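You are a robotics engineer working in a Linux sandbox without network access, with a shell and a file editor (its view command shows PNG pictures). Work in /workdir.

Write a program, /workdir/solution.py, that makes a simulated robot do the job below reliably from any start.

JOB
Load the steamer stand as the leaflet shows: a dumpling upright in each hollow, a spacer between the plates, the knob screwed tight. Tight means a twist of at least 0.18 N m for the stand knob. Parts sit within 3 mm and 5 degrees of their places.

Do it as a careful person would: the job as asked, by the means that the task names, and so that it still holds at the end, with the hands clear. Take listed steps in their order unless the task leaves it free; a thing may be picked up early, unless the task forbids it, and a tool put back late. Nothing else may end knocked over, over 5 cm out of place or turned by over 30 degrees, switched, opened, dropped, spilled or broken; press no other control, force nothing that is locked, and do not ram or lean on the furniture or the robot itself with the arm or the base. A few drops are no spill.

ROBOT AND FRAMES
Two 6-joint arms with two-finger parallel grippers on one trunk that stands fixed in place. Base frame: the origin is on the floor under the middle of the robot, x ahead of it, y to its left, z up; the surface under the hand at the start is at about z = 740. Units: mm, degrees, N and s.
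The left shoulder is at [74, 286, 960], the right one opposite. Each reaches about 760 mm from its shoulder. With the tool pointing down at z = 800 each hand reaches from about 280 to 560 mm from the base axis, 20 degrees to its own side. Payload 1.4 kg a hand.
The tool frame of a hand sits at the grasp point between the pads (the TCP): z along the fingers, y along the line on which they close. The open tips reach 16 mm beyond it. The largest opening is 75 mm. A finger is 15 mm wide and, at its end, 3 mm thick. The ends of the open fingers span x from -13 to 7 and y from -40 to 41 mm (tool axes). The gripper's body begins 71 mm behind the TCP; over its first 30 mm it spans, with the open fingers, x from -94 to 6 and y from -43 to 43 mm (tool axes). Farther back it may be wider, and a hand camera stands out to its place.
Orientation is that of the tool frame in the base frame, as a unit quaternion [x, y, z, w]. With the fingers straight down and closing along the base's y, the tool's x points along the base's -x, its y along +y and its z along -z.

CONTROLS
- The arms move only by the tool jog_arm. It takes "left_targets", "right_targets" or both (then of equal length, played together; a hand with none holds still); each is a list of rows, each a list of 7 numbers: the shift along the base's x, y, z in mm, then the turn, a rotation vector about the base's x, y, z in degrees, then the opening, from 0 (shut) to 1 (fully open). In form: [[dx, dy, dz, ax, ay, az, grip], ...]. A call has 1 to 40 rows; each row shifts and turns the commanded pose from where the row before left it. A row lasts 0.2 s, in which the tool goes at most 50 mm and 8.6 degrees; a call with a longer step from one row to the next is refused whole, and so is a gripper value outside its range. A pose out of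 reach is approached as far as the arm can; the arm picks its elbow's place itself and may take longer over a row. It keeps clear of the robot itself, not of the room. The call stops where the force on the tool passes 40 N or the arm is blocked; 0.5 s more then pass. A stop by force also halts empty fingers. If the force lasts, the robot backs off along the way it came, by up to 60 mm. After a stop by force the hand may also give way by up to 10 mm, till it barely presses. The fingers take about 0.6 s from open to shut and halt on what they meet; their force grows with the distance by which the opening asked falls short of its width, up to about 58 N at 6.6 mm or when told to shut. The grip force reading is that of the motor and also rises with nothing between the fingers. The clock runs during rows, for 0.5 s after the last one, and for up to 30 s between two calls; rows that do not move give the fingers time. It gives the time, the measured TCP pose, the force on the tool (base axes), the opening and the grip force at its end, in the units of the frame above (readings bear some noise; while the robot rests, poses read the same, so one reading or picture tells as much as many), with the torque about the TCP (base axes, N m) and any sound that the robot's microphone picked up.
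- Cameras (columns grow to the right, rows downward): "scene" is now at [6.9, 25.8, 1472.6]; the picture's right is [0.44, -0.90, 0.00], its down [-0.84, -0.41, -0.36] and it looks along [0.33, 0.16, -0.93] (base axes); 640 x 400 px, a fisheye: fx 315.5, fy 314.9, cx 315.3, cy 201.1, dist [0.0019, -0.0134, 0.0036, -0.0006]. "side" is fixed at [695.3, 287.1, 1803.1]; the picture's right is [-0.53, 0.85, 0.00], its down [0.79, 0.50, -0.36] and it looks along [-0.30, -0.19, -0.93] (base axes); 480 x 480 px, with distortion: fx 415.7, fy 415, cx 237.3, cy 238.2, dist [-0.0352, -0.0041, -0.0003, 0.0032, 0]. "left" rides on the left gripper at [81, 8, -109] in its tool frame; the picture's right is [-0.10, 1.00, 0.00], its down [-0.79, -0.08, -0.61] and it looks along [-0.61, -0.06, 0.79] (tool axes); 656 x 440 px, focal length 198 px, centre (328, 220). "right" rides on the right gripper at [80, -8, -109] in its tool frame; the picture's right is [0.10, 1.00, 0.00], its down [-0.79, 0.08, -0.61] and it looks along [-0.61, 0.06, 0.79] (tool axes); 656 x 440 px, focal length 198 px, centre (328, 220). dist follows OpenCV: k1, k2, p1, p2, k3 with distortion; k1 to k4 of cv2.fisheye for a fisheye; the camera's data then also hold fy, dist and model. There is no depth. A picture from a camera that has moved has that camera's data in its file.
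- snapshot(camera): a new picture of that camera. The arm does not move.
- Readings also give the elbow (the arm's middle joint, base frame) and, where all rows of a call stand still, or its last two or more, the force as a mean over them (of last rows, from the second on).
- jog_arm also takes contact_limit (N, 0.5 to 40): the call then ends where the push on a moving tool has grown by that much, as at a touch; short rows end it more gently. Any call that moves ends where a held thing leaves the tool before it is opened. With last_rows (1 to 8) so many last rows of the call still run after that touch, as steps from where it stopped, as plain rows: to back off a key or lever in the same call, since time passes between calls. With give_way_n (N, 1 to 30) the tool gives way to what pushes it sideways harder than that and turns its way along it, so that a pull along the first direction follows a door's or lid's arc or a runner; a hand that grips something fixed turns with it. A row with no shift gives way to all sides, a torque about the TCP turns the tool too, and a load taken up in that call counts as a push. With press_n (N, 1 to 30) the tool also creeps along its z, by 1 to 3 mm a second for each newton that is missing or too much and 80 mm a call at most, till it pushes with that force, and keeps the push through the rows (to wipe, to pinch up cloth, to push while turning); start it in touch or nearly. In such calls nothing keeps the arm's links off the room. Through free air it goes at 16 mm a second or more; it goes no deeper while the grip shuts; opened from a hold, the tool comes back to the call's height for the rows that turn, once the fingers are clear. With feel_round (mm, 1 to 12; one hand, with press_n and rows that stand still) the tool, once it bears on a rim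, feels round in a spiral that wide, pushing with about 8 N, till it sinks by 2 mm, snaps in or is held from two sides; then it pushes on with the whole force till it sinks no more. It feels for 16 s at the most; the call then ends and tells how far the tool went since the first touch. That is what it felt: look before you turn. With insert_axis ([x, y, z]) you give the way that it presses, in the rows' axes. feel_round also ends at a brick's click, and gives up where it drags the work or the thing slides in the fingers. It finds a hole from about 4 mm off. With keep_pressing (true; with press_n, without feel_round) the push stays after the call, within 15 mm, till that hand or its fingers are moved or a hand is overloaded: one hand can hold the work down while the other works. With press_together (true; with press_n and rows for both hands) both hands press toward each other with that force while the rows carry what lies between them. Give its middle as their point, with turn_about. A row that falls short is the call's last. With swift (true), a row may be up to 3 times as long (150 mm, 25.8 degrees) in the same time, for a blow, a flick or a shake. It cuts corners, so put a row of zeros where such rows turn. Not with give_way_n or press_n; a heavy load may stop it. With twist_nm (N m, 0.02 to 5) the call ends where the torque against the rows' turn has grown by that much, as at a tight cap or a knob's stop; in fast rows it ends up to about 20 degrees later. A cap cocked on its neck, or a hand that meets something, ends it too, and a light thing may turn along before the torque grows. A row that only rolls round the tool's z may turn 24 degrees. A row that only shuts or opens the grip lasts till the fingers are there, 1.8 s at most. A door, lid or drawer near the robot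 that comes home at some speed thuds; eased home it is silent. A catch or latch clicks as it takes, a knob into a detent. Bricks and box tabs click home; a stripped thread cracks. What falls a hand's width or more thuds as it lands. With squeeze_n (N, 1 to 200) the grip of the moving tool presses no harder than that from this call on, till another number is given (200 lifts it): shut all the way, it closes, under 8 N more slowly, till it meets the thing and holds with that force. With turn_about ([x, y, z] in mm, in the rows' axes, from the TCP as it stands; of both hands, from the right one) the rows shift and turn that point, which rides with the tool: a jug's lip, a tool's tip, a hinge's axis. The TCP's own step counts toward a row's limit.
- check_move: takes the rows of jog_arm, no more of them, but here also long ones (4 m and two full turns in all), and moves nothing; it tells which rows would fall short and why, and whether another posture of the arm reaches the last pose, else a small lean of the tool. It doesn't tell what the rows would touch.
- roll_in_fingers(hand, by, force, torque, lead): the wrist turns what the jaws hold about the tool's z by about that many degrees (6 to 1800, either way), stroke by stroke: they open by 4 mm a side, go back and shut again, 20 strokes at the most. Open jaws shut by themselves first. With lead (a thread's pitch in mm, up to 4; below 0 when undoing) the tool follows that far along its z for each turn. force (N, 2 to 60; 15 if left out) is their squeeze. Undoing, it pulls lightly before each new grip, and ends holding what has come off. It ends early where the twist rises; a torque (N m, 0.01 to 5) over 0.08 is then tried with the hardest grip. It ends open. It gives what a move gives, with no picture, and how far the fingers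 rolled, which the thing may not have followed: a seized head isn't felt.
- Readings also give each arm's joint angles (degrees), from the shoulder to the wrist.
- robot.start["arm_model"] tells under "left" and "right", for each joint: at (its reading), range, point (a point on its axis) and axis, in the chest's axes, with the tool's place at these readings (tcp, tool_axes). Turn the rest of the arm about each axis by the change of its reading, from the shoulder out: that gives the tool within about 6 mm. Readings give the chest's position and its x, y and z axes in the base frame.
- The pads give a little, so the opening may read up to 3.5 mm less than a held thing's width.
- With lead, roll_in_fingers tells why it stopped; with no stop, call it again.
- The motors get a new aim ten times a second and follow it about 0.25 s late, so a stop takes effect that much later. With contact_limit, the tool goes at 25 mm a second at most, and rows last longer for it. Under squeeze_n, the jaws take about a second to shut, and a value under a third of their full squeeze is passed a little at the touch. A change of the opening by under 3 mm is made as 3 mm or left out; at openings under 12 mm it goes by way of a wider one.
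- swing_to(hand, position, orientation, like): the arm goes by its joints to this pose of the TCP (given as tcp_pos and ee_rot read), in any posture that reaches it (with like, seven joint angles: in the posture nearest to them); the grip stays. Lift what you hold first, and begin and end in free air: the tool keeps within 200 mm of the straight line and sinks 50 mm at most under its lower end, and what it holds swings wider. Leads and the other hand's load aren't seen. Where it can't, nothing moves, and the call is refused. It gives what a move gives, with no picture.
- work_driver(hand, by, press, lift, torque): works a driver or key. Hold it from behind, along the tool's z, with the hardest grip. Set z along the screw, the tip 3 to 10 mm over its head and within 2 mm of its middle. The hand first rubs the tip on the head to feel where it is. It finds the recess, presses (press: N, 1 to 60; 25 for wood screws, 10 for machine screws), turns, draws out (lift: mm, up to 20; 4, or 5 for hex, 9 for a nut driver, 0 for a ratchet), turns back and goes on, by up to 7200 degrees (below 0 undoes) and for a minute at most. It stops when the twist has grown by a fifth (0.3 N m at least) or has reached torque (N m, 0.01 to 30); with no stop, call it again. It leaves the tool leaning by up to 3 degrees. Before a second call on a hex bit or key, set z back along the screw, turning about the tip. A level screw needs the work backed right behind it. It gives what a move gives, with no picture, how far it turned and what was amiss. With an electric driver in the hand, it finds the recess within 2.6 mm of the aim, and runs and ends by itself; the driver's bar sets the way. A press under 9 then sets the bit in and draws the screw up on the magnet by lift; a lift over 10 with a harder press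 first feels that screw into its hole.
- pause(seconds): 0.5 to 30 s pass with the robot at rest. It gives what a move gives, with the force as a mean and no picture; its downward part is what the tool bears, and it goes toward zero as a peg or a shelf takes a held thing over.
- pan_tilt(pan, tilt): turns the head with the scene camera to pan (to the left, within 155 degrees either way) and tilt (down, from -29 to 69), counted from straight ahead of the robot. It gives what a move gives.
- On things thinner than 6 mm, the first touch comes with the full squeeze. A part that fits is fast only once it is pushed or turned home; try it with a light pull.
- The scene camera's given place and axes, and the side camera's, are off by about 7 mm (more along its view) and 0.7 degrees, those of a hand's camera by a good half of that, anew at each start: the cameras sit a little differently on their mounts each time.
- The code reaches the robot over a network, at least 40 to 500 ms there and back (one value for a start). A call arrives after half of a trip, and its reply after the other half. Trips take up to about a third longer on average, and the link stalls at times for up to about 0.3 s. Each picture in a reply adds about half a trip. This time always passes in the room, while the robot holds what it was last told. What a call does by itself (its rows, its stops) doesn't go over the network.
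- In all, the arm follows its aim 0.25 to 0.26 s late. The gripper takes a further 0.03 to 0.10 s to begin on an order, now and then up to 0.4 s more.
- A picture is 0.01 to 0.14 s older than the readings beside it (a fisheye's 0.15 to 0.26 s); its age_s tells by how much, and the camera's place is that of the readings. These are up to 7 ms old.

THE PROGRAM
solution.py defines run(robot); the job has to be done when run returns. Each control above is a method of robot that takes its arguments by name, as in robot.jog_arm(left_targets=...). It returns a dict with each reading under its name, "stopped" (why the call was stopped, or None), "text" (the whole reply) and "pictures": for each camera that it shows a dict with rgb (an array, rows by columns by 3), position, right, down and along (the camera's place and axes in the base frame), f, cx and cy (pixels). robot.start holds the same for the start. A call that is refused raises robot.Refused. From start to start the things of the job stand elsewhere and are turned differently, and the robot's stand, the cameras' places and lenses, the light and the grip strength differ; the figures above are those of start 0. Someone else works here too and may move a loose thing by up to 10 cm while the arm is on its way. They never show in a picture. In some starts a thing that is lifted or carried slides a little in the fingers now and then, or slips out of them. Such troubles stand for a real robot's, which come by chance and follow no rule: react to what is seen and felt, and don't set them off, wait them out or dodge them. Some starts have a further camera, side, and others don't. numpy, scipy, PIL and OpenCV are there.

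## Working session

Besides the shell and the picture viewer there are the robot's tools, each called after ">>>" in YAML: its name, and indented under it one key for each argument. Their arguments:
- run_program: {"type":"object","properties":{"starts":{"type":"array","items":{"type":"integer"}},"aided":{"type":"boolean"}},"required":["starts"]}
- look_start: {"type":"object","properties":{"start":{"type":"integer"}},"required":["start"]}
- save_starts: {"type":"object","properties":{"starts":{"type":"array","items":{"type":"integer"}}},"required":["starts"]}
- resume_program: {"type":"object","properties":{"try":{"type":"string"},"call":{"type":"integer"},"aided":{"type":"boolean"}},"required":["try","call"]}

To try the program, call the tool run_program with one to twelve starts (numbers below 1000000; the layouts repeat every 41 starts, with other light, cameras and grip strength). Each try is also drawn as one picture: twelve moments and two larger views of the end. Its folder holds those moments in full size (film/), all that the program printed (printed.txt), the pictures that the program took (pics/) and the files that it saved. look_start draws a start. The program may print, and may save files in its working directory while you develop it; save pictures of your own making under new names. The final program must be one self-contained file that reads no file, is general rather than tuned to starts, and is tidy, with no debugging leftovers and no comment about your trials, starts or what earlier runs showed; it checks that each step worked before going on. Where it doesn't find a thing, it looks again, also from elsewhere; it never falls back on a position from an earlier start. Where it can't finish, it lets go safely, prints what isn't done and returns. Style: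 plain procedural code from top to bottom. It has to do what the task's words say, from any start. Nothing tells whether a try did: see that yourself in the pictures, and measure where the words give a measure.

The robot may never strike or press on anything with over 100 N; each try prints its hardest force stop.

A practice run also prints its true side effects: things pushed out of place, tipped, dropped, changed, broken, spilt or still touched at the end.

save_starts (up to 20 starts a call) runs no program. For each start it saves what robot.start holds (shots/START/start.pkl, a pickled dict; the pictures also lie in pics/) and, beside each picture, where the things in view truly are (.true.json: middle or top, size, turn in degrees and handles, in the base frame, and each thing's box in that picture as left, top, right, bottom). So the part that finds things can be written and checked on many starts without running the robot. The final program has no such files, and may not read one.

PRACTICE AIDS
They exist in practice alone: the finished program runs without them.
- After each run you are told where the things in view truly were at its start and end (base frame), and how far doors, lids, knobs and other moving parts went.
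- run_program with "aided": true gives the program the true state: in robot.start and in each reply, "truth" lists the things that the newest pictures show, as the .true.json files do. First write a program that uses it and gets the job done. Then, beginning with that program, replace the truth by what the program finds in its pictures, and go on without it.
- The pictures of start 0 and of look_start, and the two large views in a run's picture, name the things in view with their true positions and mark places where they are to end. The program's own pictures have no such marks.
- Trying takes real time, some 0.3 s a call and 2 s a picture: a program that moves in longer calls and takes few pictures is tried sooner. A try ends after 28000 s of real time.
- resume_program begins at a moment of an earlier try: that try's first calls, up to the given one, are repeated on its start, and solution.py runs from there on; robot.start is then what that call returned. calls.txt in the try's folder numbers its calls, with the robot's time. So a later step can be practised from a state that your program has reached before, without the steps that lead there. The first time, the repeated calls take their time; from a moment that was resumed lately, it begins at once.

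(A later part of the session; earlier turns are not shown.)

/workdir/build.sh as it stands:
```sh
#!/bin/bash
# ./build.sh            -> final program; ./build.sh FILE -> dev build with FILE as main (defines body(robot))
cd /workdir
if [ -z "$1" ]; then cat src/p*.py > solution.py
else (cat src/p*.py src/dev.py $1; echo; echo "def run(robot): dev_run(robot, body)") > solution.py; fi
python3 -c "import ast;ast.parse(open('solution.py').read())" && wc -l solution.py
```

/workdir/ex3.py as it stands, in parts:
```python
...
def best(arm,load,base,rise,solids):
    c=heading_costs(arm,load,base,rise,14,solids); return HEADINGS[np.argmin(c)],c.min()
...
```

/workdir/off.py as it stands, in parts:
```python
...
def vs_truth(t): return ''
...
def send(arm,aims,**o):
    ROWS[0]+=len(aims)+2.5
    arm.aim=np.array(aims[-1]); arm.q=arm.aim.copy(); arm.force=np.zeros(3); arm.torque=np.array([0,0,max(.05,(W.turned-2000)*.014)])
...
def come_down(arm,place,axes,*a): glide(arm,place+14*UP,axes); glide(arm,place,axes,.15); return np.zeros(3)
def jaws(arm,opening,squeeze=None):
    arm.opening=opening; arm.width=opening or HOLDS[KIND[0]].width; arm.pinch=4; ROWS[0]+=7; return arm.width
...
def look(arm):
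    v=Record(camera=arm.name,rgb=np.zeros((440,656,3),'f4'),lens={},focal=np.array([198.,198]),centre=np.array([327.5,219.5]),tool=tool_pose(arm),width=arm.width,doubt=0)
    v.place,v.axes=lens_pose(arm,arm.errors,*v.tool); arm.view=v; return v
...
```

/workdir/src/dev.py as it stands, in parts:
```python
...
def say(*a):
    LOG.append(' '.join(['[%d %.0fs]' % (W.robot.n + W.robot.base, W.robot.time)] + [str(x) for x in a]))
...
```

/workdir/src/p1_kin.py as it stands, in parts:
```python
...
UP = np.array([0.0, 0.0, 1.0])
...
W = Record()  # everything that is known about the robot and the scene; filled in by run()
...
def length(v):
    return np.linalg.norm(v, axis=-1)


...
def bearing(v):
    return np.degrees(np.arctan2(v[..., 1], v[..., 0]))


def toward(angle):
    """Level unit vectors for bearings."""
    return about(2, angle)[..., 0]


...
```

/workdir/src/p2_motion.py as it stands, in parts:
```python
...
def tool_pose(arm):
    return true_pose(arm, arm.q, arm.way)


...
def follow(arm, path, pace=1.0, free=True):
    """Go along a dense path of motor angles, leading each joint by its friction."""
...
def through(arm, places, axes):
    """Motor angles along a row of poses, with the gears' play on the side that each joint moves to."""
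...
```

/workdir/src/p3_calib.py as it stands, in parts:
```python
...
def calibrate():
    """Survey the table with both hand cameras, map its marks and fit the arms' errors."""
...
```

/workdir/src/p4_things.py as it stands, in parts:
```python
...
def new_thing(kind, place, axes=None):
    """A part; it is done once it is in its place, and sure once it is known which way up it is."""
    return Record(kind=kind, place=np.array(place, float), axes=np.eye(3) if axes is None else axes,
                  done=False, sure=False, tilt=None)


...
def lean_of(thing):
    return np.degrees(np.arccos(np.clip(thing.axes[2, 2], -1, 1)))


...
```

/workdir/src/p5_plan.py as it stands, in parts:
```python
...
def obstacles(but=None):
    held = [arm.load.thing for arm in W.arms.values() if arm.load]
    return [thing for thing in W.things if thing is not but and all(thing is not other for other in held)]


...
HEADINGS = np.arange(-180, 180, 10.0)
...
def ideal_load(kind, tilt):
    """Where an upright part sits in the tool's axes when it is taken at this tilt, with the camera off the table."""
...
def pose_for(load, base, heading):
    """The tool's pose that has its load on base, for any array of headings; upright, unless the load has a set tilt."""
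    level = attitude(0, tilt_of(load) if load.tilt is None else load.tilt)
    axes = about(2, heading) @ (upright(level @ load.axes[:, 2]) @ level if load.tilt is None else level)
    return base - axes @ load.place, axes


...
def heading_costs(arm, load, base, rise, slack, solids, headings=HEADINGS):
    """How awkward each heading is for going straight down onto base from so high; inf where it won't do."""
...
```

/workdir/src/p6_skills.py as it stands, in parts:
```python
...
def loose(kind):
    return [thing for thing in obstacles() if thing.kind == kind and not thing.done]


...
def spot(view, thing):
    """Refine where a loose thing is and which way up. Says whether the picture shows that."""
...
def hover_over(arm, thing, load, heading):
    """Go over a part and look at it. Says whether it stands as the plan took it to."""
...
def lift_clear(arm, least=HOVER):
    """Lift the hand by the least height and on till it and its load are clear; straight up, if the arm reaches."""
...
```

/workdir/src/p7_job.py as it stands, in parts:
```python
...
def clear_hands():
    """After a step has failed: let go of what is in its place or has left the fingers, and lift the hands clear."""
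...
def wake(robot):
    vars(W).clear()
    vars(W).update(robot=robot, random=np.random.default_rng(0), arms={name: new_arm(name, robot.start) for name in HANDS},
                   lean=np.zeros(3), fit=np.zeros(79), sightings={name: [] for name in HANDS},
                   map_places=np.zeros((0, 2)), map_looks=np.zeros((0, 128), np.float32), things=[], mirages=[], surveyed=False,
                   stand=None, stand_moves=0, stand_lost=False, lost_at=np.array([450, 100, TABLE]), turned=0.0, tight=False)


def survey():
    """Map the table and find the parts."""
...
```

```bash
cd /workdir && cat src/p5_plan.py; cat ex9.py; cat ex8.py; cat ex4.py
```

```text
# ---------------------------------------------------------------- keeping clear

def hand_points(arm, width):
    """Points on the gripper's surface, about a centimetre apart, in the tool's axes."""
    points = []
    for corners in hand_blocks(arm.side, width):
        sizes = [length(corners[1, 1] - corners[1, 0]), length(corners[1, 3] - corners[1, 0]), length(corners[1, 0] - corners[0, 0])]
        shares = np.stack(np.meshgrid(*(np.linspace(0, 1, int(size / 11) + 2) for size in sizes)), -1).reshape(-1, 3)
        u, v, w = shares[(abs(shares - 0.5) == 0.5).any(1)].T[..., None]
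        lower, upper = (c[0] + u * (c[1] - c[0]) + v * (c[3] - c[0]) for c in corners)
        points.append(lower + w * (upper - lower))
    return np.vstack(points)


def gaps_at(points, solids, floor):
    """Distances of points from these solids and the fixtures; the table and the plates count only where floor is set."""
    gaps = np.where(floor, np.minimum(points[..., 2] - TABLE, NEAR), NEAR)
    for distances, bottom, top in W.walls:
        off = abs(points[..., 2] - (bottom + top) / 2) - (top - bottom) / 2
        near = off < NEAR
        gaps[near] = np.minimum(gaps[near], np.maximum(plan_value(distances, points[near]), off[near]))
    for solid in with_rod(solids):
        half = RADIUS[solid.kind] + NEAR + HEIGHT[solid.kind] * length(solid.axes[:2, 2])
        near = (points[..., 2] < solid.place[2] + HEIGHT[solid.kind] + NEAR) & (floor | (solid.kind != "plate"))
        near[near] = (abs(points[near][:, :2] - solid.place[:2]) < half).all(1)
        gaps[near] = np.minimum(gaps[near], surface_distance(solid, points[near]) - 1)
    return gaps


def clearance(arm, places, axes, width, solids, load=None, close=False):
    """For each pose, the joints' spare angle and the least gap to anything. In close work the fingertips may touch down."""
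    q = motor_angles(arm, places, axes)
    spare, gaps = spare_angle(arm, q), np.zeros(len(places))
    good = spare > 0
    if good.any():
        body = hand_points(arm, width)
        if load:
            body = np.vstack([body, on_thing(load, surface_points(load.kind, 8 + int(RADIUS[load.kind] / 2)))])
        points = places[good, None] + body @ axes[good].transpose(0, 2, 1)
        gaps[good] = gaps_at(points, solids, np.broadcast_to(~(close & (body[:, 2] > -2)), points.shape[:2])).min(1)
        elbow, pitch, wrist = forward(arm, q[good] + arm.errors[0])[2]
        links = np.stack([elbow, (elbow + pitch) / 2, (elbow + 3 * pitch) / 4, pitch, wrist, 1.4 * wrist - 0.4 * pitch], 1)
        room = gaps_at(links[:, 1:] - 25 * UP, solids, np.ones((good.sum(), 5), bool)).min(1)
        gaps[good] = np.minimum(gaps[good], np.where(room < NEAR - 1, room - 20, NEAR))
    return spare, gaps


def obstacles(but=None):
    held = [arm.load.thing for arm in W.arms.values() if arm.load]
    return [thing for thing in W.things if thing is not but and all(thing is not other for other in held)]


# ---------------------------------------------------------------- finding a way

def as_node(arm, place, axes):
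    """A pose as bearing and distance from the arm's foot, height, heading counted from that bearing, and tilt."""
    way, heading = bearing(place - arm.foot), bearing(axes[:, 1]) - 90
    tilt = np.degrees(np.arctan2(axes[:, 2] @ toward(heading), -axes[2, 2]))
    return np.array([way, length((place - arm.foot)[:2]), place[2], wrap(heading - way), tilt])


def node_poses(arm, nodes):
    places = arm.foot * [1, 1, 0] + nodes[:, 1:2] * toward(nodes[:, 0]) + nodes[:, 2:3] * UP
    return places, attitude(nodes[:, 0] + nodes[:, 3], nodes[:, 4])


def find_way(arm, start, goal, margin):
    """A short chain of nodes that keeps a margin (less near its ends), with the gaps along it; or None."""
    scale, solids = np.array([7, 1, 1, 1.8, 2.5]), obstacles()

    def measure(nodes):
        return clearance(arm, *node_poses(arm, nodes), max(arm.opening, arm.width), solids, arm.load)

    ends = np.array([start, goal])
    end_spare, end_gaps = measure(ends)

    def check(nodes):
        spare, gaps = measure(nodes)
        away = length((nodes[:, None] - ends) * scale)
        return (spare > min(2, end_spare.min() - 0.5)) & (gaps > np.minimum(margin, (end_gaps - 3 + 0.2 * away).min(1))), gaps

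    low, high = ends.min(0), ends.max(0)
    scattered = W.random.uniform(np.minimum(low - [20, 0, 0, 25, 0], [999, 290, 999, 0, 99]),
                                 np.maximum(high + [20, 0, 0, 25, 0], [-999, 420, 1040, 0, -99]), (110, 5))
    beside = [end + [way, out, up, 0, 0] for end in ends for up in (25, 70, 130) for way, out in [(0, 0), (0, -60), (0, -130), (9, 0), (-9, 0)]]
    nodes = np.vstack([beside, scattered])
    nodes = np.vstack([ends, nodes[check(nodes)[0]]])
    costs, known = length((nodes[:, None] - nodes) * scale) + 25, {}
    for _ in range(250):
        total, before = dijkstra(costs, indices=0, return_predecessors=True)
        if not np.isfinite(total[1]):
            return None
        chain = [1]
        while chain[0]:
            chain.insert(0, before[chain[0]])
        for a, b in zip(chain, chain[1:]):
            if (a, b) not in known:
                line = np.linspace(nodes[a], nodes[b], int(costs[a, b] / 11))[1:]
                good, gaps = check(line)
                known[a, b] = line, gaps
                if not good.all():
                    costs[a, b] = costs[b, a] = 0
                    break
        else:
            return [np.concatenate(part) for part in zip(*(known[edge] for edge in zip(chain, chain[1:])))]
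    return None


def travel(arm, place, axes):
    """Go to a pose round everything, slowly where there is little room."""
    now = tool_pose(arm)
    start, goal = as_node(arm, *now), as_node(arm, place, axes)
    for margin in (26, 26, 16, 9):
        way = find_way(arm, start, goal, margin)
        if way is not None:
            break
    else:
        raise NoWay(f"no way for the {arm.name} arm to {np.round(place)}")
    nodes, gaps = way
    places, level = node_poses(arm, nodes)
    rolls = turn_of(np.array([now[1], axes]) @ node_poses(arm, np.array([start, goal]))[1].transpose(0, 2, 1))
    share = np.arange(1, len(nodes) + 1)[:, None] / len(nodes)
    pace = np.clip(minimum_filter1d(gaps, 5) / 40, 0.25, 1.0)
    follow(arm, through(arm, places, turn((1 - share) * rolls[0] + share * rolls[1]) @ level), pace)


def parked(arm):
    return abs(arm.q - PARKED).max() < 4


def park(arm):
    if not parked(arm):
        travel(arm, *true_pose(arm, PARKED))


def make_room_for(arm):
    for other in W.arms.values():
        if other is not arm:
            park(other)


def views_of(target):
    """Pictures of a place from one side after another, as steep as the empty hands can take them."""
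    tilts, ups, backs = np.array([(tilt, up, back) for tilt in (0, 15, 30, 45) for up in (55, 95) for back in (0, 45, 90)], float).T
    for arm in sorted(W.arms.values(), key=lambda arm: length(target - arm.foot)):
        for heading in bearing(target - arm.foot) + np.array([0, 80, -80]):
            places, axes = target + ups[:, None] * UP - backs[:, None] * toward(heading), attitude(heading, tilts)
            spare, gaps = clearance(arm, places, axes, 50, obstacles())
            good = np.flatnonzero((spare > 3) & (gaps > 14))
            if len(good) and not arm.load:
                make_room_for(arm)
                jaws(arm, 50)
                with suppress(NoWay):
                    travel(arm, places[good[0]], axes[good[0]])
                    yield look(arm)


# ---------------------------------------------------------------- choosing a hold

# How each part is held: the fingertips' height above its base, its width there, how much wider the
# jaws open, their squeeze in N, the tilts of the tool that may be used (the best first), and the
# cost of each step down that list.
HOLDS = {
    "stand": Record(tips=140, width=8, slack=28, squeeze=30, tilts=(20, 30, 40, 48), reluctance=0.5),
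    "plate": Record(tips=15.5, width=24, slack=14, squeeze=40, tilts=(-13, -20, 0, 15, 30, 42), reluctance=0.4),
    "spacer": Record(tips=8, width=22, slack=14, squeeze=20, tilts=(0, -13, 15, 30, 42, 50, 54, 57, 59), reluctance=0.4),
    "knob": Record(tips=14, width=30, slack=14, squeeze=40, tilts=(0, 8, 15, 30, 42, 50, 55, 59), reluctance=0.4),
    "dumpling": Record(tips=7, width=38, slack=12, squeeze=3, tilts=(0, 12, -12, 24, 35, 45), reluctance=0.9)}
FINGERTIPS = np.array([[-8.0, 0, 16], [7, 0, 16]])
HEADINGS = np.arange(-180, 180, 10.0)
HOVER = 45.0


def ideal_load(kind, tilt):
    """Where an upright part sits in the tool's axes when it is taken at this tilt, with the camera off the table."""
    axes = attitude(0, tilt)
    anchor = np.array([0.5 + 6.5 * np.clip(tilt / 35, -1, 1), 0, 16])
    tips = HOLDS[kind].tips - 2.5 * (kind == "dumpling" and tilt > 30)
    height = max(tips - min((FINGERTIPS - anchor) @ axes[2]), 4.6 - ([100, 0, -108] - anchor) @ axes[2])
    return new_thing(kind, anchor - height * axes[2], axes.T)


def fallen_load(thing, heading, tilt):
    """Where a fallen part sits in the tool's axes when it is taken by its waist."""
    axes = attitude(heading, tilt).T @ thing.axes
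    load = new_thing(thing.kind, [0, 0, 11] - WAIST[thing.kind] * axes[:, 2], axes)
    load.tilt = tilt
    return load


def tilt_of(load):
    return np.degrees(np.arctan2(-load.axes[0, 2], -load.axes[2, 2]))


def pose_for(load, base, heading):
    """The tool's pose that has its load on base, for any array of headings; upright, unless the load has a set tilt."""
    level = attitude(0, tilt_of(load) if load.tilt is None else load.tilt)
    axes = about(2, heading) @ (upright(level @ load.axes[:, 2]) @ level if load.tilt is None else level)
    return base - axes @ load.place, axes


def off_the_deck(place, axes):
    """The pose, raised where the fingertips would touch a plate."""
    lowest = (place + FINGERTIPS @ axes.T)[:, 2].min()
    decks = [thing.place[2] + DECK for thing in obstacles() if thing.kind == "plate" and length((thing.place - place)[:2]) < 95]
    return place + max([deck + 2.5 - lowest for deck in decks] + [0]) * UP, axes


def heading_costs(arm, load, base, rise, slack, solids, headings=HEADINGS):
    """How awkward each heading is for going straight down onto base from so high; inf where it won't do."""
    places, axes = pose_for(load, base, headings)
    spare, gaps = np.full(len(headings), np.inf), np.full(len(headings), np.inf)
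    for up in (rise, 0):
        spare = np.minimum(spare, spare_angle(arm, motor_angles(arm, places + up * UP, axes)))
    for up in np.linspace(0, rise, int(rise / 30) + 2):
        good = (spare > 1.5) & (gaps > 3)
        if good.any():
            found = clearance(arm, places[good] + up * UP, axes[good], HOLDS[load.kind].width + slack, solids, close=True)[1]
            gaps[good] = np.minimum(gaps[good], found)
    costs = 25 / np.clip(spare, 1, 25) + 40 / np.clip(gaps, 1, 14) + abs(wrap(headings - bearing(base - arm.foot))) / 90
    return np.where((spare > 1.5) & (gaps > 3), costs, np.inf)
def raw(arm,opening,rows=1,sq=None):
    arm.opening=opening; o={} if sq in (None,arm.squeeze) else {'squeeze_n':sq}; arm.squeeze=sq or arm.squeeze
    try: send(arm,[arm.aim]*rows,**o); return ''
    except Trouble: return '!'
def shut(arm,v):
    jaws(arm,0,3); w=arm.width; s=''
    if w<20: return 'empty'
    s+=raw(arm,w-(2 if v=='H' else .4),2)
    if v=='E': s+=raw(arm,arm.opening,1,200)
    return s+('(%.1f)'%w if abs(w-arm.width)>.6 else '')
VARIANTS=['C','E','H']
def tryit(f,*a):
    try: f(*a); return ''
    except NoWay: raise
    except Trouble: return '!'
def bob(arm,base,a):
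    z=np.r_[np.linspace(tool_pose(arm)[0][2]-base[2],60,15),np.tile(np.r_[np.linspace(60,15,15),np.linspace(15,60,15)],3),np.linspace(60,20,15)]
    follow(arm,through(arm,base+z[:,None]*UP,np.tile(a,(len(z),1,1))),.45)
def body(robot):
    wake(robot); calibrate(); survey(); rng=np.random.default_rng(int(abs(W.stand.place[0])*100)); k=rng.integers(6)
    for n,d in enumerate(sorted(loose('dumpling'),key=lambda d:length(d.place-W.arms['right'].foot))):
        v=VARIANTS[(n+k)%3]; best=(np.inf,)
        for arm in sorted(W.arms.values(),key=lambda a:length(a.foot-d.place)):
            for tilt in [0,12,24,35]:
                load=ideal_load('dumpling',tilt); c=heading_costs(arm,load,d.place,65,12,obstacles(d))
                if c.min()<12 and not np.isfinite(best[0]): best=c.min(),arm,load,HEADINGS[np.argmin(c)],tilt
        if not np.isfinite(best[0]): continue
        _,arm,load,h,tilt=best; out=[]; N=0; W_=[]
        try:
            hover_over(arm,d,load,h); p,a=pose_for(load,d.place,h); come_down(arm,p,a,(2.5,2.2),load.place)
            for i in range(8):
                s=shut(arm,v); w,f=arm.width,arm.pinch; W_.append(w); event=False
                if w<28.5 or s: out.append('%d:first%.1f/%.1f%s'%(i,w,f,s))
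                if w<27.5: jaws(arm,50); break
                now=tool_pose(arm)[0]; t=''; N+=1
                for j in range(2):
                    s=tryit(glide,arm,now+45*UP,a,.3) if j==0 else tryit(bob,arm,now,a); t+='>%s%.1f/%.1f'%(s,arm.width,arm.pinch)
                    event|=bool(abs(arm.width-w)>.6 or abs(arm.pinch-f)>1.7 or s)
                if event:
                    view=look(arm); held=new_thing('dumpling',d.place+tool_pose(arm)[0]-now)
                    out.append('%d:%.1f/%.1f%s %s'%(i,w,f,t,vs_truth(held)))
                tryit(glide,arm,now+(6 if event else .5)*UP,a,.3)
                jaws(arm,50)
                if event or i==3: lift_clear(arm); spot(look(arm),d); p,a=pose_for(load,d.place,h); come_down(arm,p,a,(2.5,2.2),load.place)
                else: glide(arm,p+(-1)**i*rng.uniform(0,1.5)*a[:,1]+rng.uniform(-1,1.5)*UP,a,.3)
                if lean_of(d)>20: break
            lift_clear(arm)
        except Trouble as e:
            out.append('TROUBLE %s'%(str(e)[-40:]))
            with suppress(Trouble): clear_hands()
        say('G',v,tilt,N,'w %.1f %.1f'%(np.median(W_[:3] or [0]),(W_ or [0])[-1]),' | '.join(out))
    robot.pan_tilt(pan=150,tilt=-25); robot.snapshot(camera='scene')
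def stretch(arm):
    make_room_for(arm); jaws(arm, 40)
    best=None
    for way in np.arange(-50,51,5.):
        R=np.arange(560,760,1.); nodes=np.array([[way,r,TABLE+95,0,54] for r in R]); P,A=node_poses(arm,nodes)
        q=motor_angles(arm,P,A); idx=[np.argmin(abs(q[:,2]-t)) for t in (60,50,42,36,31,27,24)]; idx=[i for i in idx if spare_angle(arm,q[i])>1.5]; idx+=idx[:1]*(7-len(idx))
        sp,g=clearance(arm,P[idx],A[idx],40,obstacles())
        room=plan_value(W.room_on_table,P[idx]+150*toward(way)).mean()+plan_value(W.room_on_table,P[idx]-60*toward(way)).mean()
        if g.min()>15 and sp.min()>0 and (best is None or room>best[0]): best=room,P[idx],A[idx],way
    if best is None: say('no stretch',arm.name); return
    say('STRETCH',arm.name,best[3],'errors',arm.errors[0],'foot',arm.errors[5,:3])
    for n,(p,a) in enumerate(list(zip(best[1],best[2]))+[(best[1][3],best[2][3])]):
        try: (travel if n==0 else glide)(arm,p,a)
        except Trouble as e: say('T',e); break
        arm.drift=np.zeros(3); v=new_view(arm.name); d=locate_view(v,100); tp=view_tool_pose(arm,v); mp=tool_pose(arm); tag(v,'stretch')
        say('S q3 %.1f aim %.1f'%(arm.q[2],arm.aim[2]),'doubt %.1f'%d,(tp[0]-mp[0])@about(2,best[3]),turn_of(tp[1]@mp[1].T)@about(2,best[3]),'dq',motor_angles(arm,*tp,arm.way)-arm.q)
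    clear_hands(); park(arm)
def drop(site,up,pitch):
    arm=fetch('dumpling',ways_to_put('dumpling',site+30*UP,HOVER))
    h=best_heading(arm,site+up*UP,10); p,a=pose_for(arm.load,site+up*UP,h); travel(arm,p,a); check_load(arm,look(arm))
    for t in (pitch,-pitch,pitch/2,-pitch/2):
        a2=attitude(h,tilt_of(arm.load)+t); sp,g=clearance(arm,p[None],a2[None],50,obstacles(),arm.load)
        if sp[0]>2 and g[0]>5:
            with suppress(NoWay): glide(arm,p,a2); break
    th=arm.load.thing; jaws(arm,50); arm.load,arm.bears=None,0.; W.robot.pause(seconds=1.5); lift_clear(arm)
    v=tag(_look(arm),'dropped'); T=[t for t in W.robot.truth if t['name']=='rice dumpling']
    T=[t for t in T if all(length((np.array(t['centre'])-o.place)[:2])>14 for o in obstacles(th) if o.kind=='dumpling')]
    W.things.remove(th)
    if not T: say('DROP lost'); return
    t=min(T,key=lambda t:length((np.array(t['centre'])-site)[:2])); c=np.array(t['centre']); say('DROP',site,t)
    d=new_thing('dumpling',c-20*UP); d.dropped=True; W.things.append(d); DROPPED.append(d)
    for v in islice(views_of(c),3): VIEWS[-1]['tag']='fallen'; VIEWS[-1]['truth']=t
DROPPED=[]
_loose=loose
def loose(kind): return [t for t in _loose(kind) if not hasattr(t,'dropped')]
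def body(robot):
    wake(robot); calibrate(); survey(); rng=np.random.default_rng(int(abs(W.stand.place[0])*100))
    for arm in W.arms.values(): stretch(arm)
    while next_kind()!='dumpling':
        try: next_step()()
        except Trouble as e: say('T',e); clear_hands(); search()
    checkpoint()
    top=stack('plate')[0]; P=sorted(loose('plate'),key=lambda p:length(p.place-W.arms['left'].foot)); w=rng.uniform(0,360)
    sites=[top.place+55*toward(w)+12*UP,top.place+48*toward(w+180)+12*UP,P[0].place+45*toward(w+20)+12*UP,P[0].place+50*toward(w+200)+12*UP,P[1].place+50*toward(w+70)+12*UP,'tray','table','tray']
    for s in sites:
        try:
            if isinstance(s,str):
                pl,c=free_places(new_thing('dumpling',[0,0,0])); pl=pl[(pl[:,2]>TABLE)==(s=='tray')]
                s=pl[np.argmin(length(pl-[330,-120,TABLE])+rng.uniform(0,60,len(pl)))]
            drop(s,rng.uniform(50,90),rng.choice([0,30,45,45]))
        except Trouble as e:
            say('T',e)
            with suppress(Trouble): clear_hands(); empty_hands()
    make_room_for(None); head_view(); checkpoint()
def body(robot): _run(robot)
```

```bash
cd /workdir && ls runs | tr '\n' ' ' | head -c 3000; echo; for d in runs/026_*; do grep -h " G " $d/log.txt $d/printed.txt 2>/dev/null | cut -c1-200 | head -8; done | head -40; cat src/dev.py
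```

```text
002_start1 004_start0 005_start0 006_start0 006_start1 006_start8 007_start0 008_start0 009_start0 010_start0 011_start0 012_start0 013_start0 014_start0 015_start0 016_start0 017_start0 018_start0 019_start0 020_start0 021_start0 022_start0 023_start1 023_start24 023_start4 024_start0 024_start10 024_start11 024_start14 024_start2 024_start3 024_start4 024_start5 024_start6 024_start7 024_start8 024_start9 025_start1 025_start12 025_start3 025_start5 025_start6 025_start7 026_start24 026_start3 026_start7 026_start8 027_start24 027_start3 027_start6 027_start7 027_start8 028_start3 028_start6 028_start7 028_start8 029_start10 029_start11 029_start12 029_start13 029_start15 029_start16 029_start3 029_start4 029_start5 029_start6 029_start7 029_start8 030_start10 030_start16 030_start7 031_start10 031_start11 031_start12 031_start16 031_start4 031_start5 032_start10 032_start11 032_start12 032_start16 032_start4 032_start5 032_start51 032_start57 
[56 130s] G sq2 split0 l 45 31.7/3.0
[146 246s] G sq1 split0 l 35 33.1/2.6 35.2/0.4 t2.6 34.5/0.8 34.7/0.8 33.8/1.0 34.0/1.2 31.5/2.5 33.8/0.7 30.6/3.6 33.8/0.7 31.3/2.7 31.7/2.0 30.6/3.7 33.8/1.1
[236 362s] G sq1.5 split0 l 24 34.3/1.8 34.5/1.4 t2.6 34.5/1.4 30.4/5.1 32.0/2.4 34.0/1.4 31.7/2.6 30.4/5.1 30.1/4.9 31.7/2.9 31.5/3.0 32.0/2.3 29.4/5.8 32.0/2.3
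[344 484s] G sq2 split1 r 0 30.6/3.5 30.6/3.0 t0.0 31.1/2.9 30.6/3.1 30.6/4.0 31.1/3.2 30.6/2.5 30.6/3.5 31.1/3.3 30.8/3.2 30.6/3.4 31.1/2.8 32.7/1.5 30.4/3.3
[457 609s] G sq3 split1 l 0 31.1/4.3 31.1/3.8 t0.0 32.0/2.7 31.1/3.5 31.5/2.7 30.6/4.4 31.3/3.2 29.7/4.7 30.6/3.4 31.1/2.6 30.8/4.1 30.6/3.6 31.3/3.1 31.1/3.5
[469 636s] G sq3 split0 l 45 0.0/28.7
[488 665s] G sq2 split0 l 35 30.4/5.8 28.1/5.5(26.9/0.7) t3.1
[578 781s] G sq1 split0 l 24 35.2/1.1 35.2/0.7 t2.5 34.5/1.5 33.1/2.6 35.2/0.5 31.7/3.4 33.1/2.5 34.5/1.3 32.0/2.4 34.3/1.2 31.7/2.5 30.6/3.8 31.1/3.2 30.1/3.9
[137 257s] G sq2 split0 l 24 30.4/5.2 30.5/5.0 t3.2 31.3/3.3 29.2/3.3 30.1/5.9 31.9/2.8 31.8/3.3 34.3/1.2 32.0/2.7 31.8/3.6 34.3/1.7 32.2/2.7 30.1/5.3 30.5/4.7
[229 396s] G sq1 split0 l 0 33.8/1.1 35.0/0.7 t2.7 34.2/1.6 34.4/0.9 31.6/2.4 33.8/0.8 33.8/0.7 34.1/0.7 34.3/0.6 34.4/1.0 31.7/2.0 31.0/3.0 34.1/1.1 34.2/1.5
[254 442s] G sq1.5 split0 l 35 35.4/1.2 34.8/1.5 t2.7 28.1/1.5
[358 566s] G sq2 split1 l 0 30.5/5.5 31.4/3.3 t0.0 32.0/2.6 30.8/3.6 30.7/3.9 29.8/5.5 30.6/3.8 31.3/2.6 31.9/1.9 30.8/3.3 30.7/3.6 29.8/5.2 30.7/3.6 29.9/4.2
[467 694s] G sq3 split1 l 24 31.6/2.5 30.6/3.8 t0.0 31.4/2.7 28.7/6.0 30.6/3.9 31.4/2.6 29.9/4.3 31.7/2.8 30.7/3.7 31.4/2.3 29.8/4.5 28.9/6.2 30.8/3.2 31.4/3.2
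[557 822s] G sq3 split0 l 0 31.7/3.8 31.8/4.0 t2.5 31.3/3.9 32.3/3.4 31.4/4.2 31.7/3.7 33.4/2.5 31.7/3.5 30.4/6.4 31.0/5.1 32.0/3.6 31.4/4.8 31.7/3.5 31.8/3.8
[647 948s] G sq2 split0 l 24 33.4/2.4 34.9/1.7 t2.8 28.8/6.3(28.0/1.0) 29.6/4.7 29.4/4.4 31.1/2.3 30.8/3.5 30.7/3.4 30.5/2.8 31.1/3.1 31.0/3.4 31.4/2.0 31.1/3.1 30.8/2.6
[737 1077s] G sq1 split0 l 45 30.6/3.4 33.8/1.1 t2.7 31.1/1.3 30.5/3.1 32.0/2.1 34.2/1.0 34.3/1.0 31.8/2.4 31.4/3.1 30.4/3.9 31.9/2.1 34.1/1.1 34.2/1.2 30.7/3.3
[136 233s] G sq1 split0 l 35 30.4/4.7 32.0/2.7 t2.4 34.0/1.1 34.3/0.5 34.3/0.9 30.0/4.4 30.4/3.9 32.0/2.2 30.4/3.8 34.3/0.6 28.7/1.3(32.3/0.9) 30.0/4.0 34.3/1.7 31.7/2.7
[225 349s] G sq1.5 split0 l 24 34.0/1.3 34.3/1.6 t2.6 34.3/0.9 32.0/2.6 34.3/0.9 30.0/4.6 31.7/2.8 31.4/2.6 29.0/5.9 30.0/4.2 31.4/2.6 33.7/1.0 29.7/4.8 24.1/7.0(28.7/10.1)
[335 463s] G sq2 split1 l 0 32.0/3.0 33.3/1.6 t0.0 31.4/3.8 31.4/3.3 31.4/4.1 31.0/4.1 29.7/4.8 29.7/5.7 29.4/5.1 32.0/2.1 30.7/3.1 30.4/3.7 31.4/3.4 31.0/3.8
[445 576s] G sq3 split1 l 45 30.7/3.8 30.7/3.8 t0.0 30.4/4.0 31.4/2.8 31.0/3.4 31.7/2.5 30.4/3.6 31.0/3.1 31.0/3.8 30.7/3.6 30.4/3.4 31.4/3.6 31.0/2.7 30.7/3.9
[535 690s] G sq3 split0 l 35 30.7/4.3 30.7/4.7 t2.6 31.4/3.2 31.7/2.3 30.7/3.9 30.4/3.5 30.4/3.9 31.0/3.0 30.7/3.0 30.7/3.6 30.4/3.8 31.0/2.8 31.7/2.6 31.4/2.4
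[606 784s] G sq2 split0 l 0 34.6/1.4 30.7/5.4 t2.9 33.3/1.6 34.6/1.1 30.7/5.2 30.7/4.8 31.0/5.9 31.7/3.9 33.3/2.4 31.4/4.7 28.1/6.0(27.4/12.4)
[696 899s] G sq1 split0 l 24 34.3/1.5 31.0/3.7 t3.1 35.3/0.9 34.3/1.0 31.0/3.8 34.0/1.3 34.3/0.7 34.3/0.8 31.7/2.2 30.7/3.1 34.0/0.8 30.4/3.2 33.7/1.1 34.0/1.3
[787 1023s] G sq1.5 split0 r 24 30.7/5.3 35.0/1.5 t2.4 30.7/4.7 34.6/0.8 34.3/1.4 34.3/1.4 34.6/1.3 33.0/2.2 34.3/1.9 32.0/3.1 34.3/1.5 34.3/1.1 32.0/2.9 34.3/0.9
[155 223s] G sq3 split1 l 35 31.9/3.6 31.6/4.1 t0.0 30.9/5.0 31.1/4.5 31.2/4.2 31.5/3.9 31.5/3.9 31.5/4.2 31.5/3.7 31.5/3.6 32.2/3.2 31.3/3.8 31.5/3.4 32.1/3.1
[245 334s] G sq3 split0 l 24 31.9/3.6 31.2/5.0 t2.4 31.5/3.9 31.5/4.1 32.2/3.8 31.5/3.6 31.5/3.7 32.2/3.2 31.5/4.1 33.1/2.6 31.5/4.1 31.5/3.8 31.6/4.0 31.5/3.7
[335 452s] G sq2 split0 l 0 33.0/2.4 31.1/4.0 t2.6 30.9/3.3 31.7/3.1 29.5/5.7 31.2/3.3 31.9/2.3 30.7/4.1 30.4/3.2 32.9/1.3 31.5/2.7 31.1/2.9 30.8/2.8 31.3/2.7
[408 551s] G sq1 split0 l 45 31.9/2.7 34.2/1.1 t2.6 35.4/0.8 34.5/1.0 34.6/1.1 33.9/1.3 34.1/1.5 34.3/1.1 34.5/0.8 31.1/3.5 27.6/2.9
[498 666s] G sq1.5 split0 l 24 33.1/2.6 34.5/1.6 t2.6 34.6/1.5 34.8/1.1 34.1/1.1 34.5/0.4 29.9/5.3 31.5/2.1 32.0/2.3 30.7/2.9 31.3/2.9 30.9/3.1 29.5/5.3 31.1/2.8
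[606 777s] G sq2 split1 l 0 29.6/4.5 31.5/3.4 t0.0 32.0/2.7 30.8/3.9 29.6/4.9 31.5/2.7 32.9/1.3 30.6/4.0 29.5/5.5 30.9/2.8 29.6/5.5 29.6/5.1 29.5/5.5 31.1/2.9
[720 886s] G sq3 split1 l 24 31.2/4.0 31.3/4.4 t0.0 31.3/4.2 31.2/3.9 31.2/3.7 31.2/3.8 31.2/4.0 31.2/3.7 31.1/3.9 31.9/3.6 31.6/3.0 30.6/4.2 31.3/3.2 31.1/3.2
[813 1013s] G sq3 split0 r 24 31.2/4.0 31.3/3.9 t2.5 32.0/3.8 31.9/3.3 31.6/3.6 30.8/4.5 30.9/3.7 31.7/3.0 30.9/4.2 31.7/3.2 31.5/3.1 32.1/2.5 30.9/4.0 31.6/2.7


# ---- development only
import pickle as _pk, time as _tm, traceback as _tb
np.set_printoptions(precision=2, suppress=True, linewidth=170)
CALLS = []; VIEWS = []
class Proxy:
    def __init__(s, robot):
        s.r = robot; s.start = robot.start; s.Refused = robot.Refused; s.truth = []; s.n = 0; s.base = 0; s.shots = 0; s.time = 0; s.last = robot.start
        CALLS.append(('start', {}, robot.start))
    def __getattr__(s, name):
        def call(**kw):
            s.n += 1
            try: r = getattr(s.r, name)(**kw)
            except s.Refused as e:
                CALLS.append((name, {**kw, 'why': str(e)}, 'refused')); print('   [%d] refused %s' % (s.n, e)); raise
            s.time = r.get('time', s.time); s.last = r
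            if name == 'snapshot': s.truth = r.get('truth') or []
            for p in (r.get('pictures') or {}).values(): p['shot'] = s.shots; s.shots += 1
            rr = dict(r)
            if rr.get('pictures'):
                rr['pictures'] = {c: {**p, 'rgb': None} for c, p in rr['pictures'].items()}
            CALLS.append((name, kw, rr))
            extra = [l for l in r['text'].split('\n') if not l.startswith(('left_', 'right_', 'chest', 'head', 'time', 'taken', 'left joints', 'right joints'))]
            if extra: print('   [%d] %s' % (s.n, ' / '.join(extra)[:400]))
            return r
        return call
def tag(view, name):
    VIEWS.append(dict(tag=name, call=W.robot.n, camera=view.camera, place=view.place, axes=view.axes, focal=view.focal, centre=view.centre,
        lens={k: v for k, v in view.lens.items() if k != 'rgb'}, shot=view.lens['shot'],
        tool=view_tool_pose(W.arms[view.camera], view) if view.camera in HANDS else None, width=getattr(view, 'width', None)))
    return view
LOG = []; _print = print
def say(*a):
    LOG.append(' '.join(['[%d %.0fs]' % (W.robot.n + W.robot.base, W.robot.time)] + [str(x) for x in a]))
def print(*a):
    say('PRINT', *a); _print(LOG[-1].replace('PRINT ','')[:120]) if not a[0].startswith('   [') else 0
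NAMES = {'stand': 'steamer stand', 'plate': 'steamer plate', 'spacer': 'brass spacer', 'knob': 'stand knob', 'dumpling': 'rice dumpling'}
def vs_truth(thing):
    """true base minus believed base, true tilt and yaw"""
    T = [t for t in W.robot.truth if t['name'] == NAMES[thing.kind]]
    if not T: return 'T none'
    D = [np.array(t['centre']) - (20 if thing.kind == 'dumpling' else HEIGHT[thing.kind] / 2) * thing.axes[:, 2] - thing.place for t in T]
    n = np.argmin(length(np.array(D)))
    return 'T %s tilt %s' % (np.round(D[n], 1), T[n].get('tilt'))
def truth(name):
    return [np.array(t['centre']) for t in W.robot.start.get('truth', []) if t['name'] == name]
def dev_run(robot, body):
    t = _tm.time(); c = _tm.process_time()
    try: body(Proxy(robot))
    except Exception: LOG.append(_tb.format_exc()); _print(_tb.format_exc()[-500:])
    finally:
        if type(robot).__name__ != 'Replay':
            _pk.dump(CALLS, open('calls.pkl', 'wb')); _pk.dump(VIEWS, open('views.pkl', 'wb'))
            open('log.txt', 'w').write('\n'.join(LOG) + '\n')
        _print('real %.0f cpu %.0f' % (_tm.time() - t, _tm.process_time() - c))
_look = look
def look(arm):
    import inspect
    return tag(_look(arm), inspect.stack()[1].function)
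note = say
def miss_of(arm, place, axes):
    p, a = tool_pose(arm); return np.r_[p - place, turn_of(a @ axes.T)]
class _P(_pk.Pickler):
    def persistent_id(s, o): return 'R' if o is Record else None
    def reducer_override(s, o):
        if isinstance(o, Record): return (Record, (), vars(o))
        return NotImplemented
class _U(_pk.Unpickler):
    def persistent_load(s, i): return Record
def checkpoint():
    if type(W.robot.r).__name__ == 'Replay': return
    d = {k: v for k, v in vars(W).items() if k != 'robot'}; d['map_looks'] = d['map_looks'].astype(np.uint8)
    keep = {n: a.view for n, a in W.arms.items()}
    for a in W.arms.values(): a.view = a.view and Record(camera=a.name, rgb=np.zeros((440, 656, 3), np.uint8)[..., :0], lens={}, focal=a.view.focal, centre=a.view.centre)
    with open('state_%02d_%d.pkl' % (len(stack()), W.robot.n + W.robot.base), 'wb') as f: _P(f, 4).dump(d)
    for n, a in W.arms.items(): a.view = keep[n]
    say('== stack', len(stack()))
def load_state(robot, path):
    vars(W).update(_U(open(path, 'rb')).load()); W.robot = robot; W.map_looks = W.map_looks.astype(np.float32)
    if robot is not None: robot.base = int(path.split('_')[-1][:-4])
    if not hasattr(W,'mirages'):
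        W.mirages=[]
        for t in W.things: t.sure=True; t.tilt=None
        for a in W.arms.values(): a.pinch=0; a.shut=False
    for n,a in W.arms.items():
        if not hasattr(a,'bears'):
            a.bears=0.0; W.sightings[n]=[(q,w,gravity_torques(a,q)[0],p,x) for q,w,p,x in W.sightings[n]]
_head_view = head_view
def head_view(*a): return tag(_head_view(*a), 'head')
_wake = wake
def wake(robot): _wake(robot)
_run = run
```

```bash
cd /workdir && for d in runs/032_*; do grep -h "\] G " $d/log.txt | awk -v d=${d##*start} 'NF>9{print d, $0}' | cut -c1-230; done | head -50; cat cl.py
```

```text
10 [59 159s] G C 24 0 w 0.0 0.0 TROUBLE the right hand keeps missing its aim
10 [64 168s] G E 0 0 w 0.0 0.0 TROUBLE the dumpling is not where it was
10 [79 196s] G H 0 0 w 0.0 0.0 TROUBLE the right hand keeps missing its aim
10 [120 277s] G C 0 2 w 30.8 24.6 2:first24.6/3.1
10 [149 331s] G E 0 1 w 28.1 25.1 1:first25.1/5.1
10 [192 420s] G H 0 3 w 31.3 0.0 3:first0.0/31.9empty
10 [237 511s] G C 0 3 w 30.8 0.0 3:first0.0/42.1empty
10 [434 908s] G H 0 8 w 31.1 30.8 2:31.9/2.7>31.9/3.1>30.5/3.6 T [ 1.2  0.4 -0.3] tilt 0
11 [235 458s] G H 0 8 w 31.2 29.6 6:32.0/3.0>32.0/2.6>!30.8/0.0 T [ 11.   -4.1 -48.4] tilt 0
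11 [427 804s] G E 0 8 w 31.4 30.4 5:30.6/4.3>30.6/4.2>!29.8/0.0 T [ -3.1  -2.9 -32.3] tilt 0
16 [145 317s] G E 0 8 w 28.6 27.9 0:first28.9/6.4!(31.6) | 0:28.9/6.4>32.0/0.0>32.0/0.2 T [  8.    1.1 -18.8] tilt 0 | 2:first27.9/4.8 | 3:first27.9/4.8 | 4:first27.9/4.7 | 7:first27.9/5.2
16 [330 685s] G C 0 8 w 31.3 30.6 6:32.0/3.0>!32.0/4.3>29.6/0.2 T [  8.3  -0.5 -18.1] tilt 0
16 [612 1240s] G C 0 8 w 31.6 30.9 7:30.9/4.4>!30.3/0.3>30.3/0.1 T [  8.7   1.6 -18.7] tilt 0
16 [711 1433s] G E 0 8 w 30.9 30.3 0:first30.6/3.5! | 7:first30.3/2.4!
16 [805 1621s] G H 0 8 w 30.9 32.0 1:30.9/4.4>29.6/5.8>29.6/6.0 T [-63.5  -1.8 -19.9] tilt 0
16 [898 1807s] G C 0 8 w 32.0 31.3 3:32.0/3.5>!32.6/0.5>31.6/4.6 T [  8.7   4.4 -20.4] tilt 0
16 [1150 2316s] G C 0 4 w 30.9 31.3 1:30.9/3.5>!31.3/0.0>31.3/0.0 T [  9.1   2.8 -20.6] tilt 0
4 [196 413s] G E 0 4 w 30.9 22.8 3:31.2/2.8>!30.9/0.0>30.9/0.1 T [  0.3  -4.3 -20.8] tilt 0 | 4:first22.8/0.1
4 [397 806s] G H 0 0 w 0.0 0.0 0:first0.0/20.4empty
4 [405 829s] G C 0 0 w 0.0 0.0 TROUBLE the left arm stopped short: out of reach
5 [137 314s] G C 0 8 w 31.8 31.1 6:31.8/2.7>!29.2/5.6>32.2/0.0 T [  3.   -5.1 -21.4] tilt 0
5 [709 1468s] G C 0 8 w 31.8 30.0 2:31.8/3.9>31.8/3.6>!31.8/3.4 T [0.5 0.6 0.8] tilt 0 | 3:31.8/3.5>!32.2/0.0>32.2/0.1 T [  1.4   3.5 -21. ] tilt 0 | 4:31.1/3.7>!28.9/0.0>28.9/0.0 T [  3.5   3.  -20.7] tilt 0
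5 [1154 2419s] G H 0 3 w 31.4 25.2 2:31.4/3.8>!28.9/0.1>28.9/0.1 T [  8.7  -4.3 -19.9] tilt 0 | 3:first25.2/5.0
57 [488 922s] G C 0 6 w 30.4 23.9 6:first23.9/0.0
57 [1054 1958s] G C 0 8 w 31.2 30.7 2:31.6/3.2>!32.2/0.1>32.2/0.1 T [  4.3   6.8 -18.4] tilt 0 | 6:31.2/2.9>!30.0/2.3>31.6/0.0 T [  4.8  -2.8 -17.5] tilt 0
"""cl.py RUN A B : the calls between two numbers"""
import sys,pickle,glob,numpy as np
C=pickle.load(open(sorted(glob.glob(f'/workdir/runs/{sys.argv[1]}*'))[0]+'/calls.pkl','rb'))
for n in range(int(sys.argv[2]),int(sys.argv[3])+1):
    k,kw,r=C[n]
    if r=='refused': print(n,k,'refused');continue
    if k=='snapshot':
        T=[t for t in r.get('truth') or [] if 'dumpling' in t['name']]
        print(n,'snap',kw['camera'],[(np.round(t['centre'],1).tolist(),t.get('tilt')) for t in sorted(T,key=lambda t:np.linalg.norm(np.array(t['centre'])-P))[:1]]);continue
    if k!='jog_arm': print(n,k);continue
    h='left' if 'left_targets' in kw else 'right'; R=np.array(kw[h+'_targets']); P=np.array(r[h+'_tcp_pos'])
    print(n,h[0],len(R),'ask %.1f'%(R[-1,6]*75),kw.get('squeeze_n',''),'d',R[:,:3].sum(0).round(0),'t %.1f'%r['time'],P,'w',r[h+'_width'],'f',r[h+'_finger_force'],(r['stopped'] or '')[:40])
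```

```bash
cd /workdir && ls runs/032_start10 | head; tail -3 runs/032_start10/printed.txt | cut -c1-600; python3 cl.py 032_start10 105 121 | cut -c1-170; echo; python3 cl.py 032_start10 136 149 | cut -c1-170
```

```text
calls.pkl
calls.txt
film
film.png
log.txt
pics
printed.txt
solution.py
views.pkl
real 760 cpu 37
105 r 5 ask 0.0  d [0. 0. 0.] t 248.3 [ 278.3 -124.2  779.7] w 30.8 f 3.3 
106 r 1 ask 0.0  d [0. 0. 0.] t 249.3 [ 278.4 -124.2  779.8] w 30.8 f 2.6 
107 r 2 ask 30.4  d [0. 0. 0.] t 250.5 [ 278.6 -124.1  779.8] w 30.8 f 2.9 
108 r 8 ask 30.4  d [-10.  -8.  55.] t 253.1 [ 275.6 -127.5  832.9] w 30.8 f 3.0 
109 r 28 ask 30.4  d [ -1.  -1. -37.] t 259.5 [ 275.  -127.6  806.6] w 30.8 f 3.0 
110 r 6 ask 30.4  d [ -1.  -1. -19.] t 261.5 [ 274.4 -127.5  787.4] w 30.8 f 3.0 
111 r 1 ask 30.4  d [ 2. -0. 14.] t 262.5 [ 270.  -132.4  791.1] w 30.8 f 3.4 
112 r 1 ask 50.0  d [0. 0. 0.] t 263.7 [ 268.1 -134.3  792.1] w 49.7 f 0.1 
113 r 7 ask 50.0  d [ 23.  19. -23.] t 265.9 [ 291.2 -114.8  775.5] w 49.7 f 0.0 
114 r 1 ask 50.0  d [-6. -6. 11.] t 266.9 [ 287.4 -118.7  779.7] w 49.7 f 0.0 
115 r 5 ask 0.0  d [0. 0. 0.] t 270.1 [ 287.1 -119.1  781.5] w 24.6 f 2.8 
116 r 1 ask 0.0  d [0. 0. 0.] t 271.1 [ 287.1 -119.2  781.5] w 24.6 f 2.9 
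117 r 2 ask 24.2  d [0. 0. 0.] t 272.3 [ 287.1 -119.2  781.5] w 24.6 f 3.1 
118 r 1 ask 24.2  d [-4. -4.  6.] t 273.3 [ 283.9 -122.8  785. ] w 24.3 f 1.9 
119 r 1 ask 50.0  d [0. 0. 0.] t 274.5 [ 281.6 -124.1  787.1] w 50.2 f 0.2 
120 r 8 ask 50.0  d [ 3. -4. 60.] t 276.9 [ 283.4 -128.1  840.4] w 50.2 f 0.0 
121 r 1 ask 50.0  d [-5. -4. -2.] t 278.2 [ 281.  -131.   844.9] w 50.2 f 0.0 

136 r 8 ask 30.9  d [ -7. -12.  54.] t 305.0 [217.  -56.6 826.2] w 30.8 f 0.0 
137 r 28 ask 30.9  d [ -2.  -1. -38.] t 311.5 [216.9 -56.8 797.9] w 30.8 f 0.1 
138 r 5 ask 30.9  d [ -1.  -1. -19.] t 313.3 [215.9 -57.5 779.9] w 30.8 f 0.1 
139 r 1 ask 30.9  d [ 0. -3. 12.] t 314.3 [211.9 -65.4 781.7] w 30.8 f 0.0 
140 r 1 ask 50.0  d [0. 0. 0.] t 315.5 [210.9 -66.5 782.1] w 50.0 f 0.0 
141 r 6 ask 50.0  d [  9.  22. -14.] t 317.6 [223.  -44.8 774.2] w 50.0 f 0.0 
142 r 1 ask 50.0  d [ -2. -10.   8.] t 318.6 [219.2 -51.7 775.8] w 50.0 f 0.0 
143 r 5 ask 0.0 3 d [0. 0. 0.] t 322.9 [218.6 -52.5 776.4] w 25.1 f 5.0 
144 r 1 ask 0.0  d [0. 0. 0.] t 324.0 [218.7 -52.5 776.4] w 25.1 f 5.8 
145 r 2 ask 24.7  d [0. 0. 0.] t 325.1 [218.7 -52.4 776.4] w 25.1 f 5.1 
146 r 1 ask 24.7 200 d [0. 0. 0.] t 326.1 [218.8 -52.4 776.5] w 25.1 f 5.1 
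147 r 1 ask 24.7  d [-4. -8.  2.] t 327.1 [215.  -58.9 778.3] w 25.1 f 4.7 
148 r 1 ask 50.0  d [0. 0. 0.] t 328.3 [214.8 -59.7 778.6] w 50.2 f 0.1 
149 r 8 ask 50.0  d [ 5. -4. 56.] t 330.7 [215.7 -66.7 828.9] w 50.2 f 0.1 
```

```bash
cd /workdir && cat > ex9.py <<'EOF'
def raw(arm,opening,rows=1,sq=None):
    arm.opening=opening; o={} if sq in (None,arm.squeeze) else {'squeeze_n':sq}; arm.squeeze=sq or arm.squeeze
    try: send(arm,[arm.aim]*rows,**o); return ''
    except Trouble: return '!'
def shut(arm,v):
    jaws(arm,0,3); w=arm.width; s=''
    if w<20: return 'empty'
    if v=='C': s+=raw(arm,w-.4,2)
    if v=='L': s+=raw(arm,0,2,1.5)
    return s+('(%.1f)'%w if abs(w-arm.width)>.6 and v!='L' else '')
VARIANTS=['P','L','C']
def tryit(f,*a):
    try: f(*a); return ''
    except NoWay: raise
    except Trouble: return '!'
def bob(arm,base,a):
    s=np.linspace(0,1,200); r=toward(bearing(base-arm.foot)+90)
    P=base+(52+8*np.sin(s*25.13))[:,None]*UP+(40*np.sin(s*25.13)**3)[:,None]*r
    follow(arm,through(arm,P,np.tile(a,(len(s),1,1))),.7)
def body(robot):
    wake(robot); calibrate(); survey(); rng=np.random.default_rng(int(abs(W.stand.place[0])*100)); k=rng.integers(6)
    for n,d in enumerate(sorted(loose('dumpling'),key=lambda d:length(d.place-W.arms['right'].foot))):
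        v=VARIANTS[(n+k)%3]; best=(np.inf,)
        for arm in sorted(W.arms.values(),key=lambda a:length(a.foot-d.place)):
            for tilt in [0,12,24,35]:
                load=ideal_load('dumpling',tilt); c=heading_costs(arm,load,d.place,65,12,obstacles(d))
                if c.min()<12 and not np.isfinite(best[0]): best=c.min(),arm,load,HEADINGS[np.argmin(c)],tilt
        if not np.isfinite(best[0]): continue
        _,arm,load,h,tilt=best; out=[]; N=0; W_=[]; W2=[]
        try:
            hover_over(arm,d,load,h); p,a=pose_for(load,d.place,h); come_down(arm,p,a,(2.5,2.2),load.place)
            for i in range(14):
                s=shut(arm,v); w,f=arm.width,arm.pinch; W_.append(w); event=False
                if w<28.5 or s: out.append('%d:first%.1f/%.1f%s'%(i,w,f,s))
                if w<27.5: jaws(arm,50); break
                now=tool_pose(arm)[0]; t=''; N+=1
                for j in range(3):
                    s=tryit(glide,arm,now+52*UP,a,.3) if j==0 else tryit(bob,arm,now,a) if j==1 else tryit(glide,arm,now+8*UP,a,.3); t+='>%s%.1f/%.1f'%(s,arm.width,arm.pinch)
                    event|=bool(abs(arm.width-w)>.6 or abs(arm.pinch-f)>1.7 or s)
                    if arm.width<20 or (s and arm.pinch<.6): break
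                if event:
                    view=look(arm); held=new_thing('dumpling',d.place+tool_pose(arm)[0]-now)
                    out.append('%d:%.1f/%.1f%s %s'%(i,w,f,t,vs_truth(held)))
                if j==2: tryit(glide,arm,now+(3 if event else .5)*UP,a,.3)
                jaws(arm,50)
                if event or i%3==2:
                    lift_clear(arm)
                    if not spot(look(arm),d) or lean_of(d)>20: break
                    p,a=pose_for(load,d.place,h); come_down(arm,p,a,(2.5,2.2),load.place)
            lift_clear(arm)
        except Trouble as e:
            out.append('TROUBLE %s'%(str(e)[-40:]))
            with suppress(Trouble): clear_hands()
        say('G',v,tilt,N,d.place[:2].round(0),'w %.1f %.1f'%(np.median(W_[:3] or [0]),(W_ or [0])[-1]),' | '.join(out))
    robot.pan_tilt(pan=150,tilt=-25); robot.snapshot(camera='scene')
EOF
./build.sh ex9.py
```

```text
2347 solution.py
```

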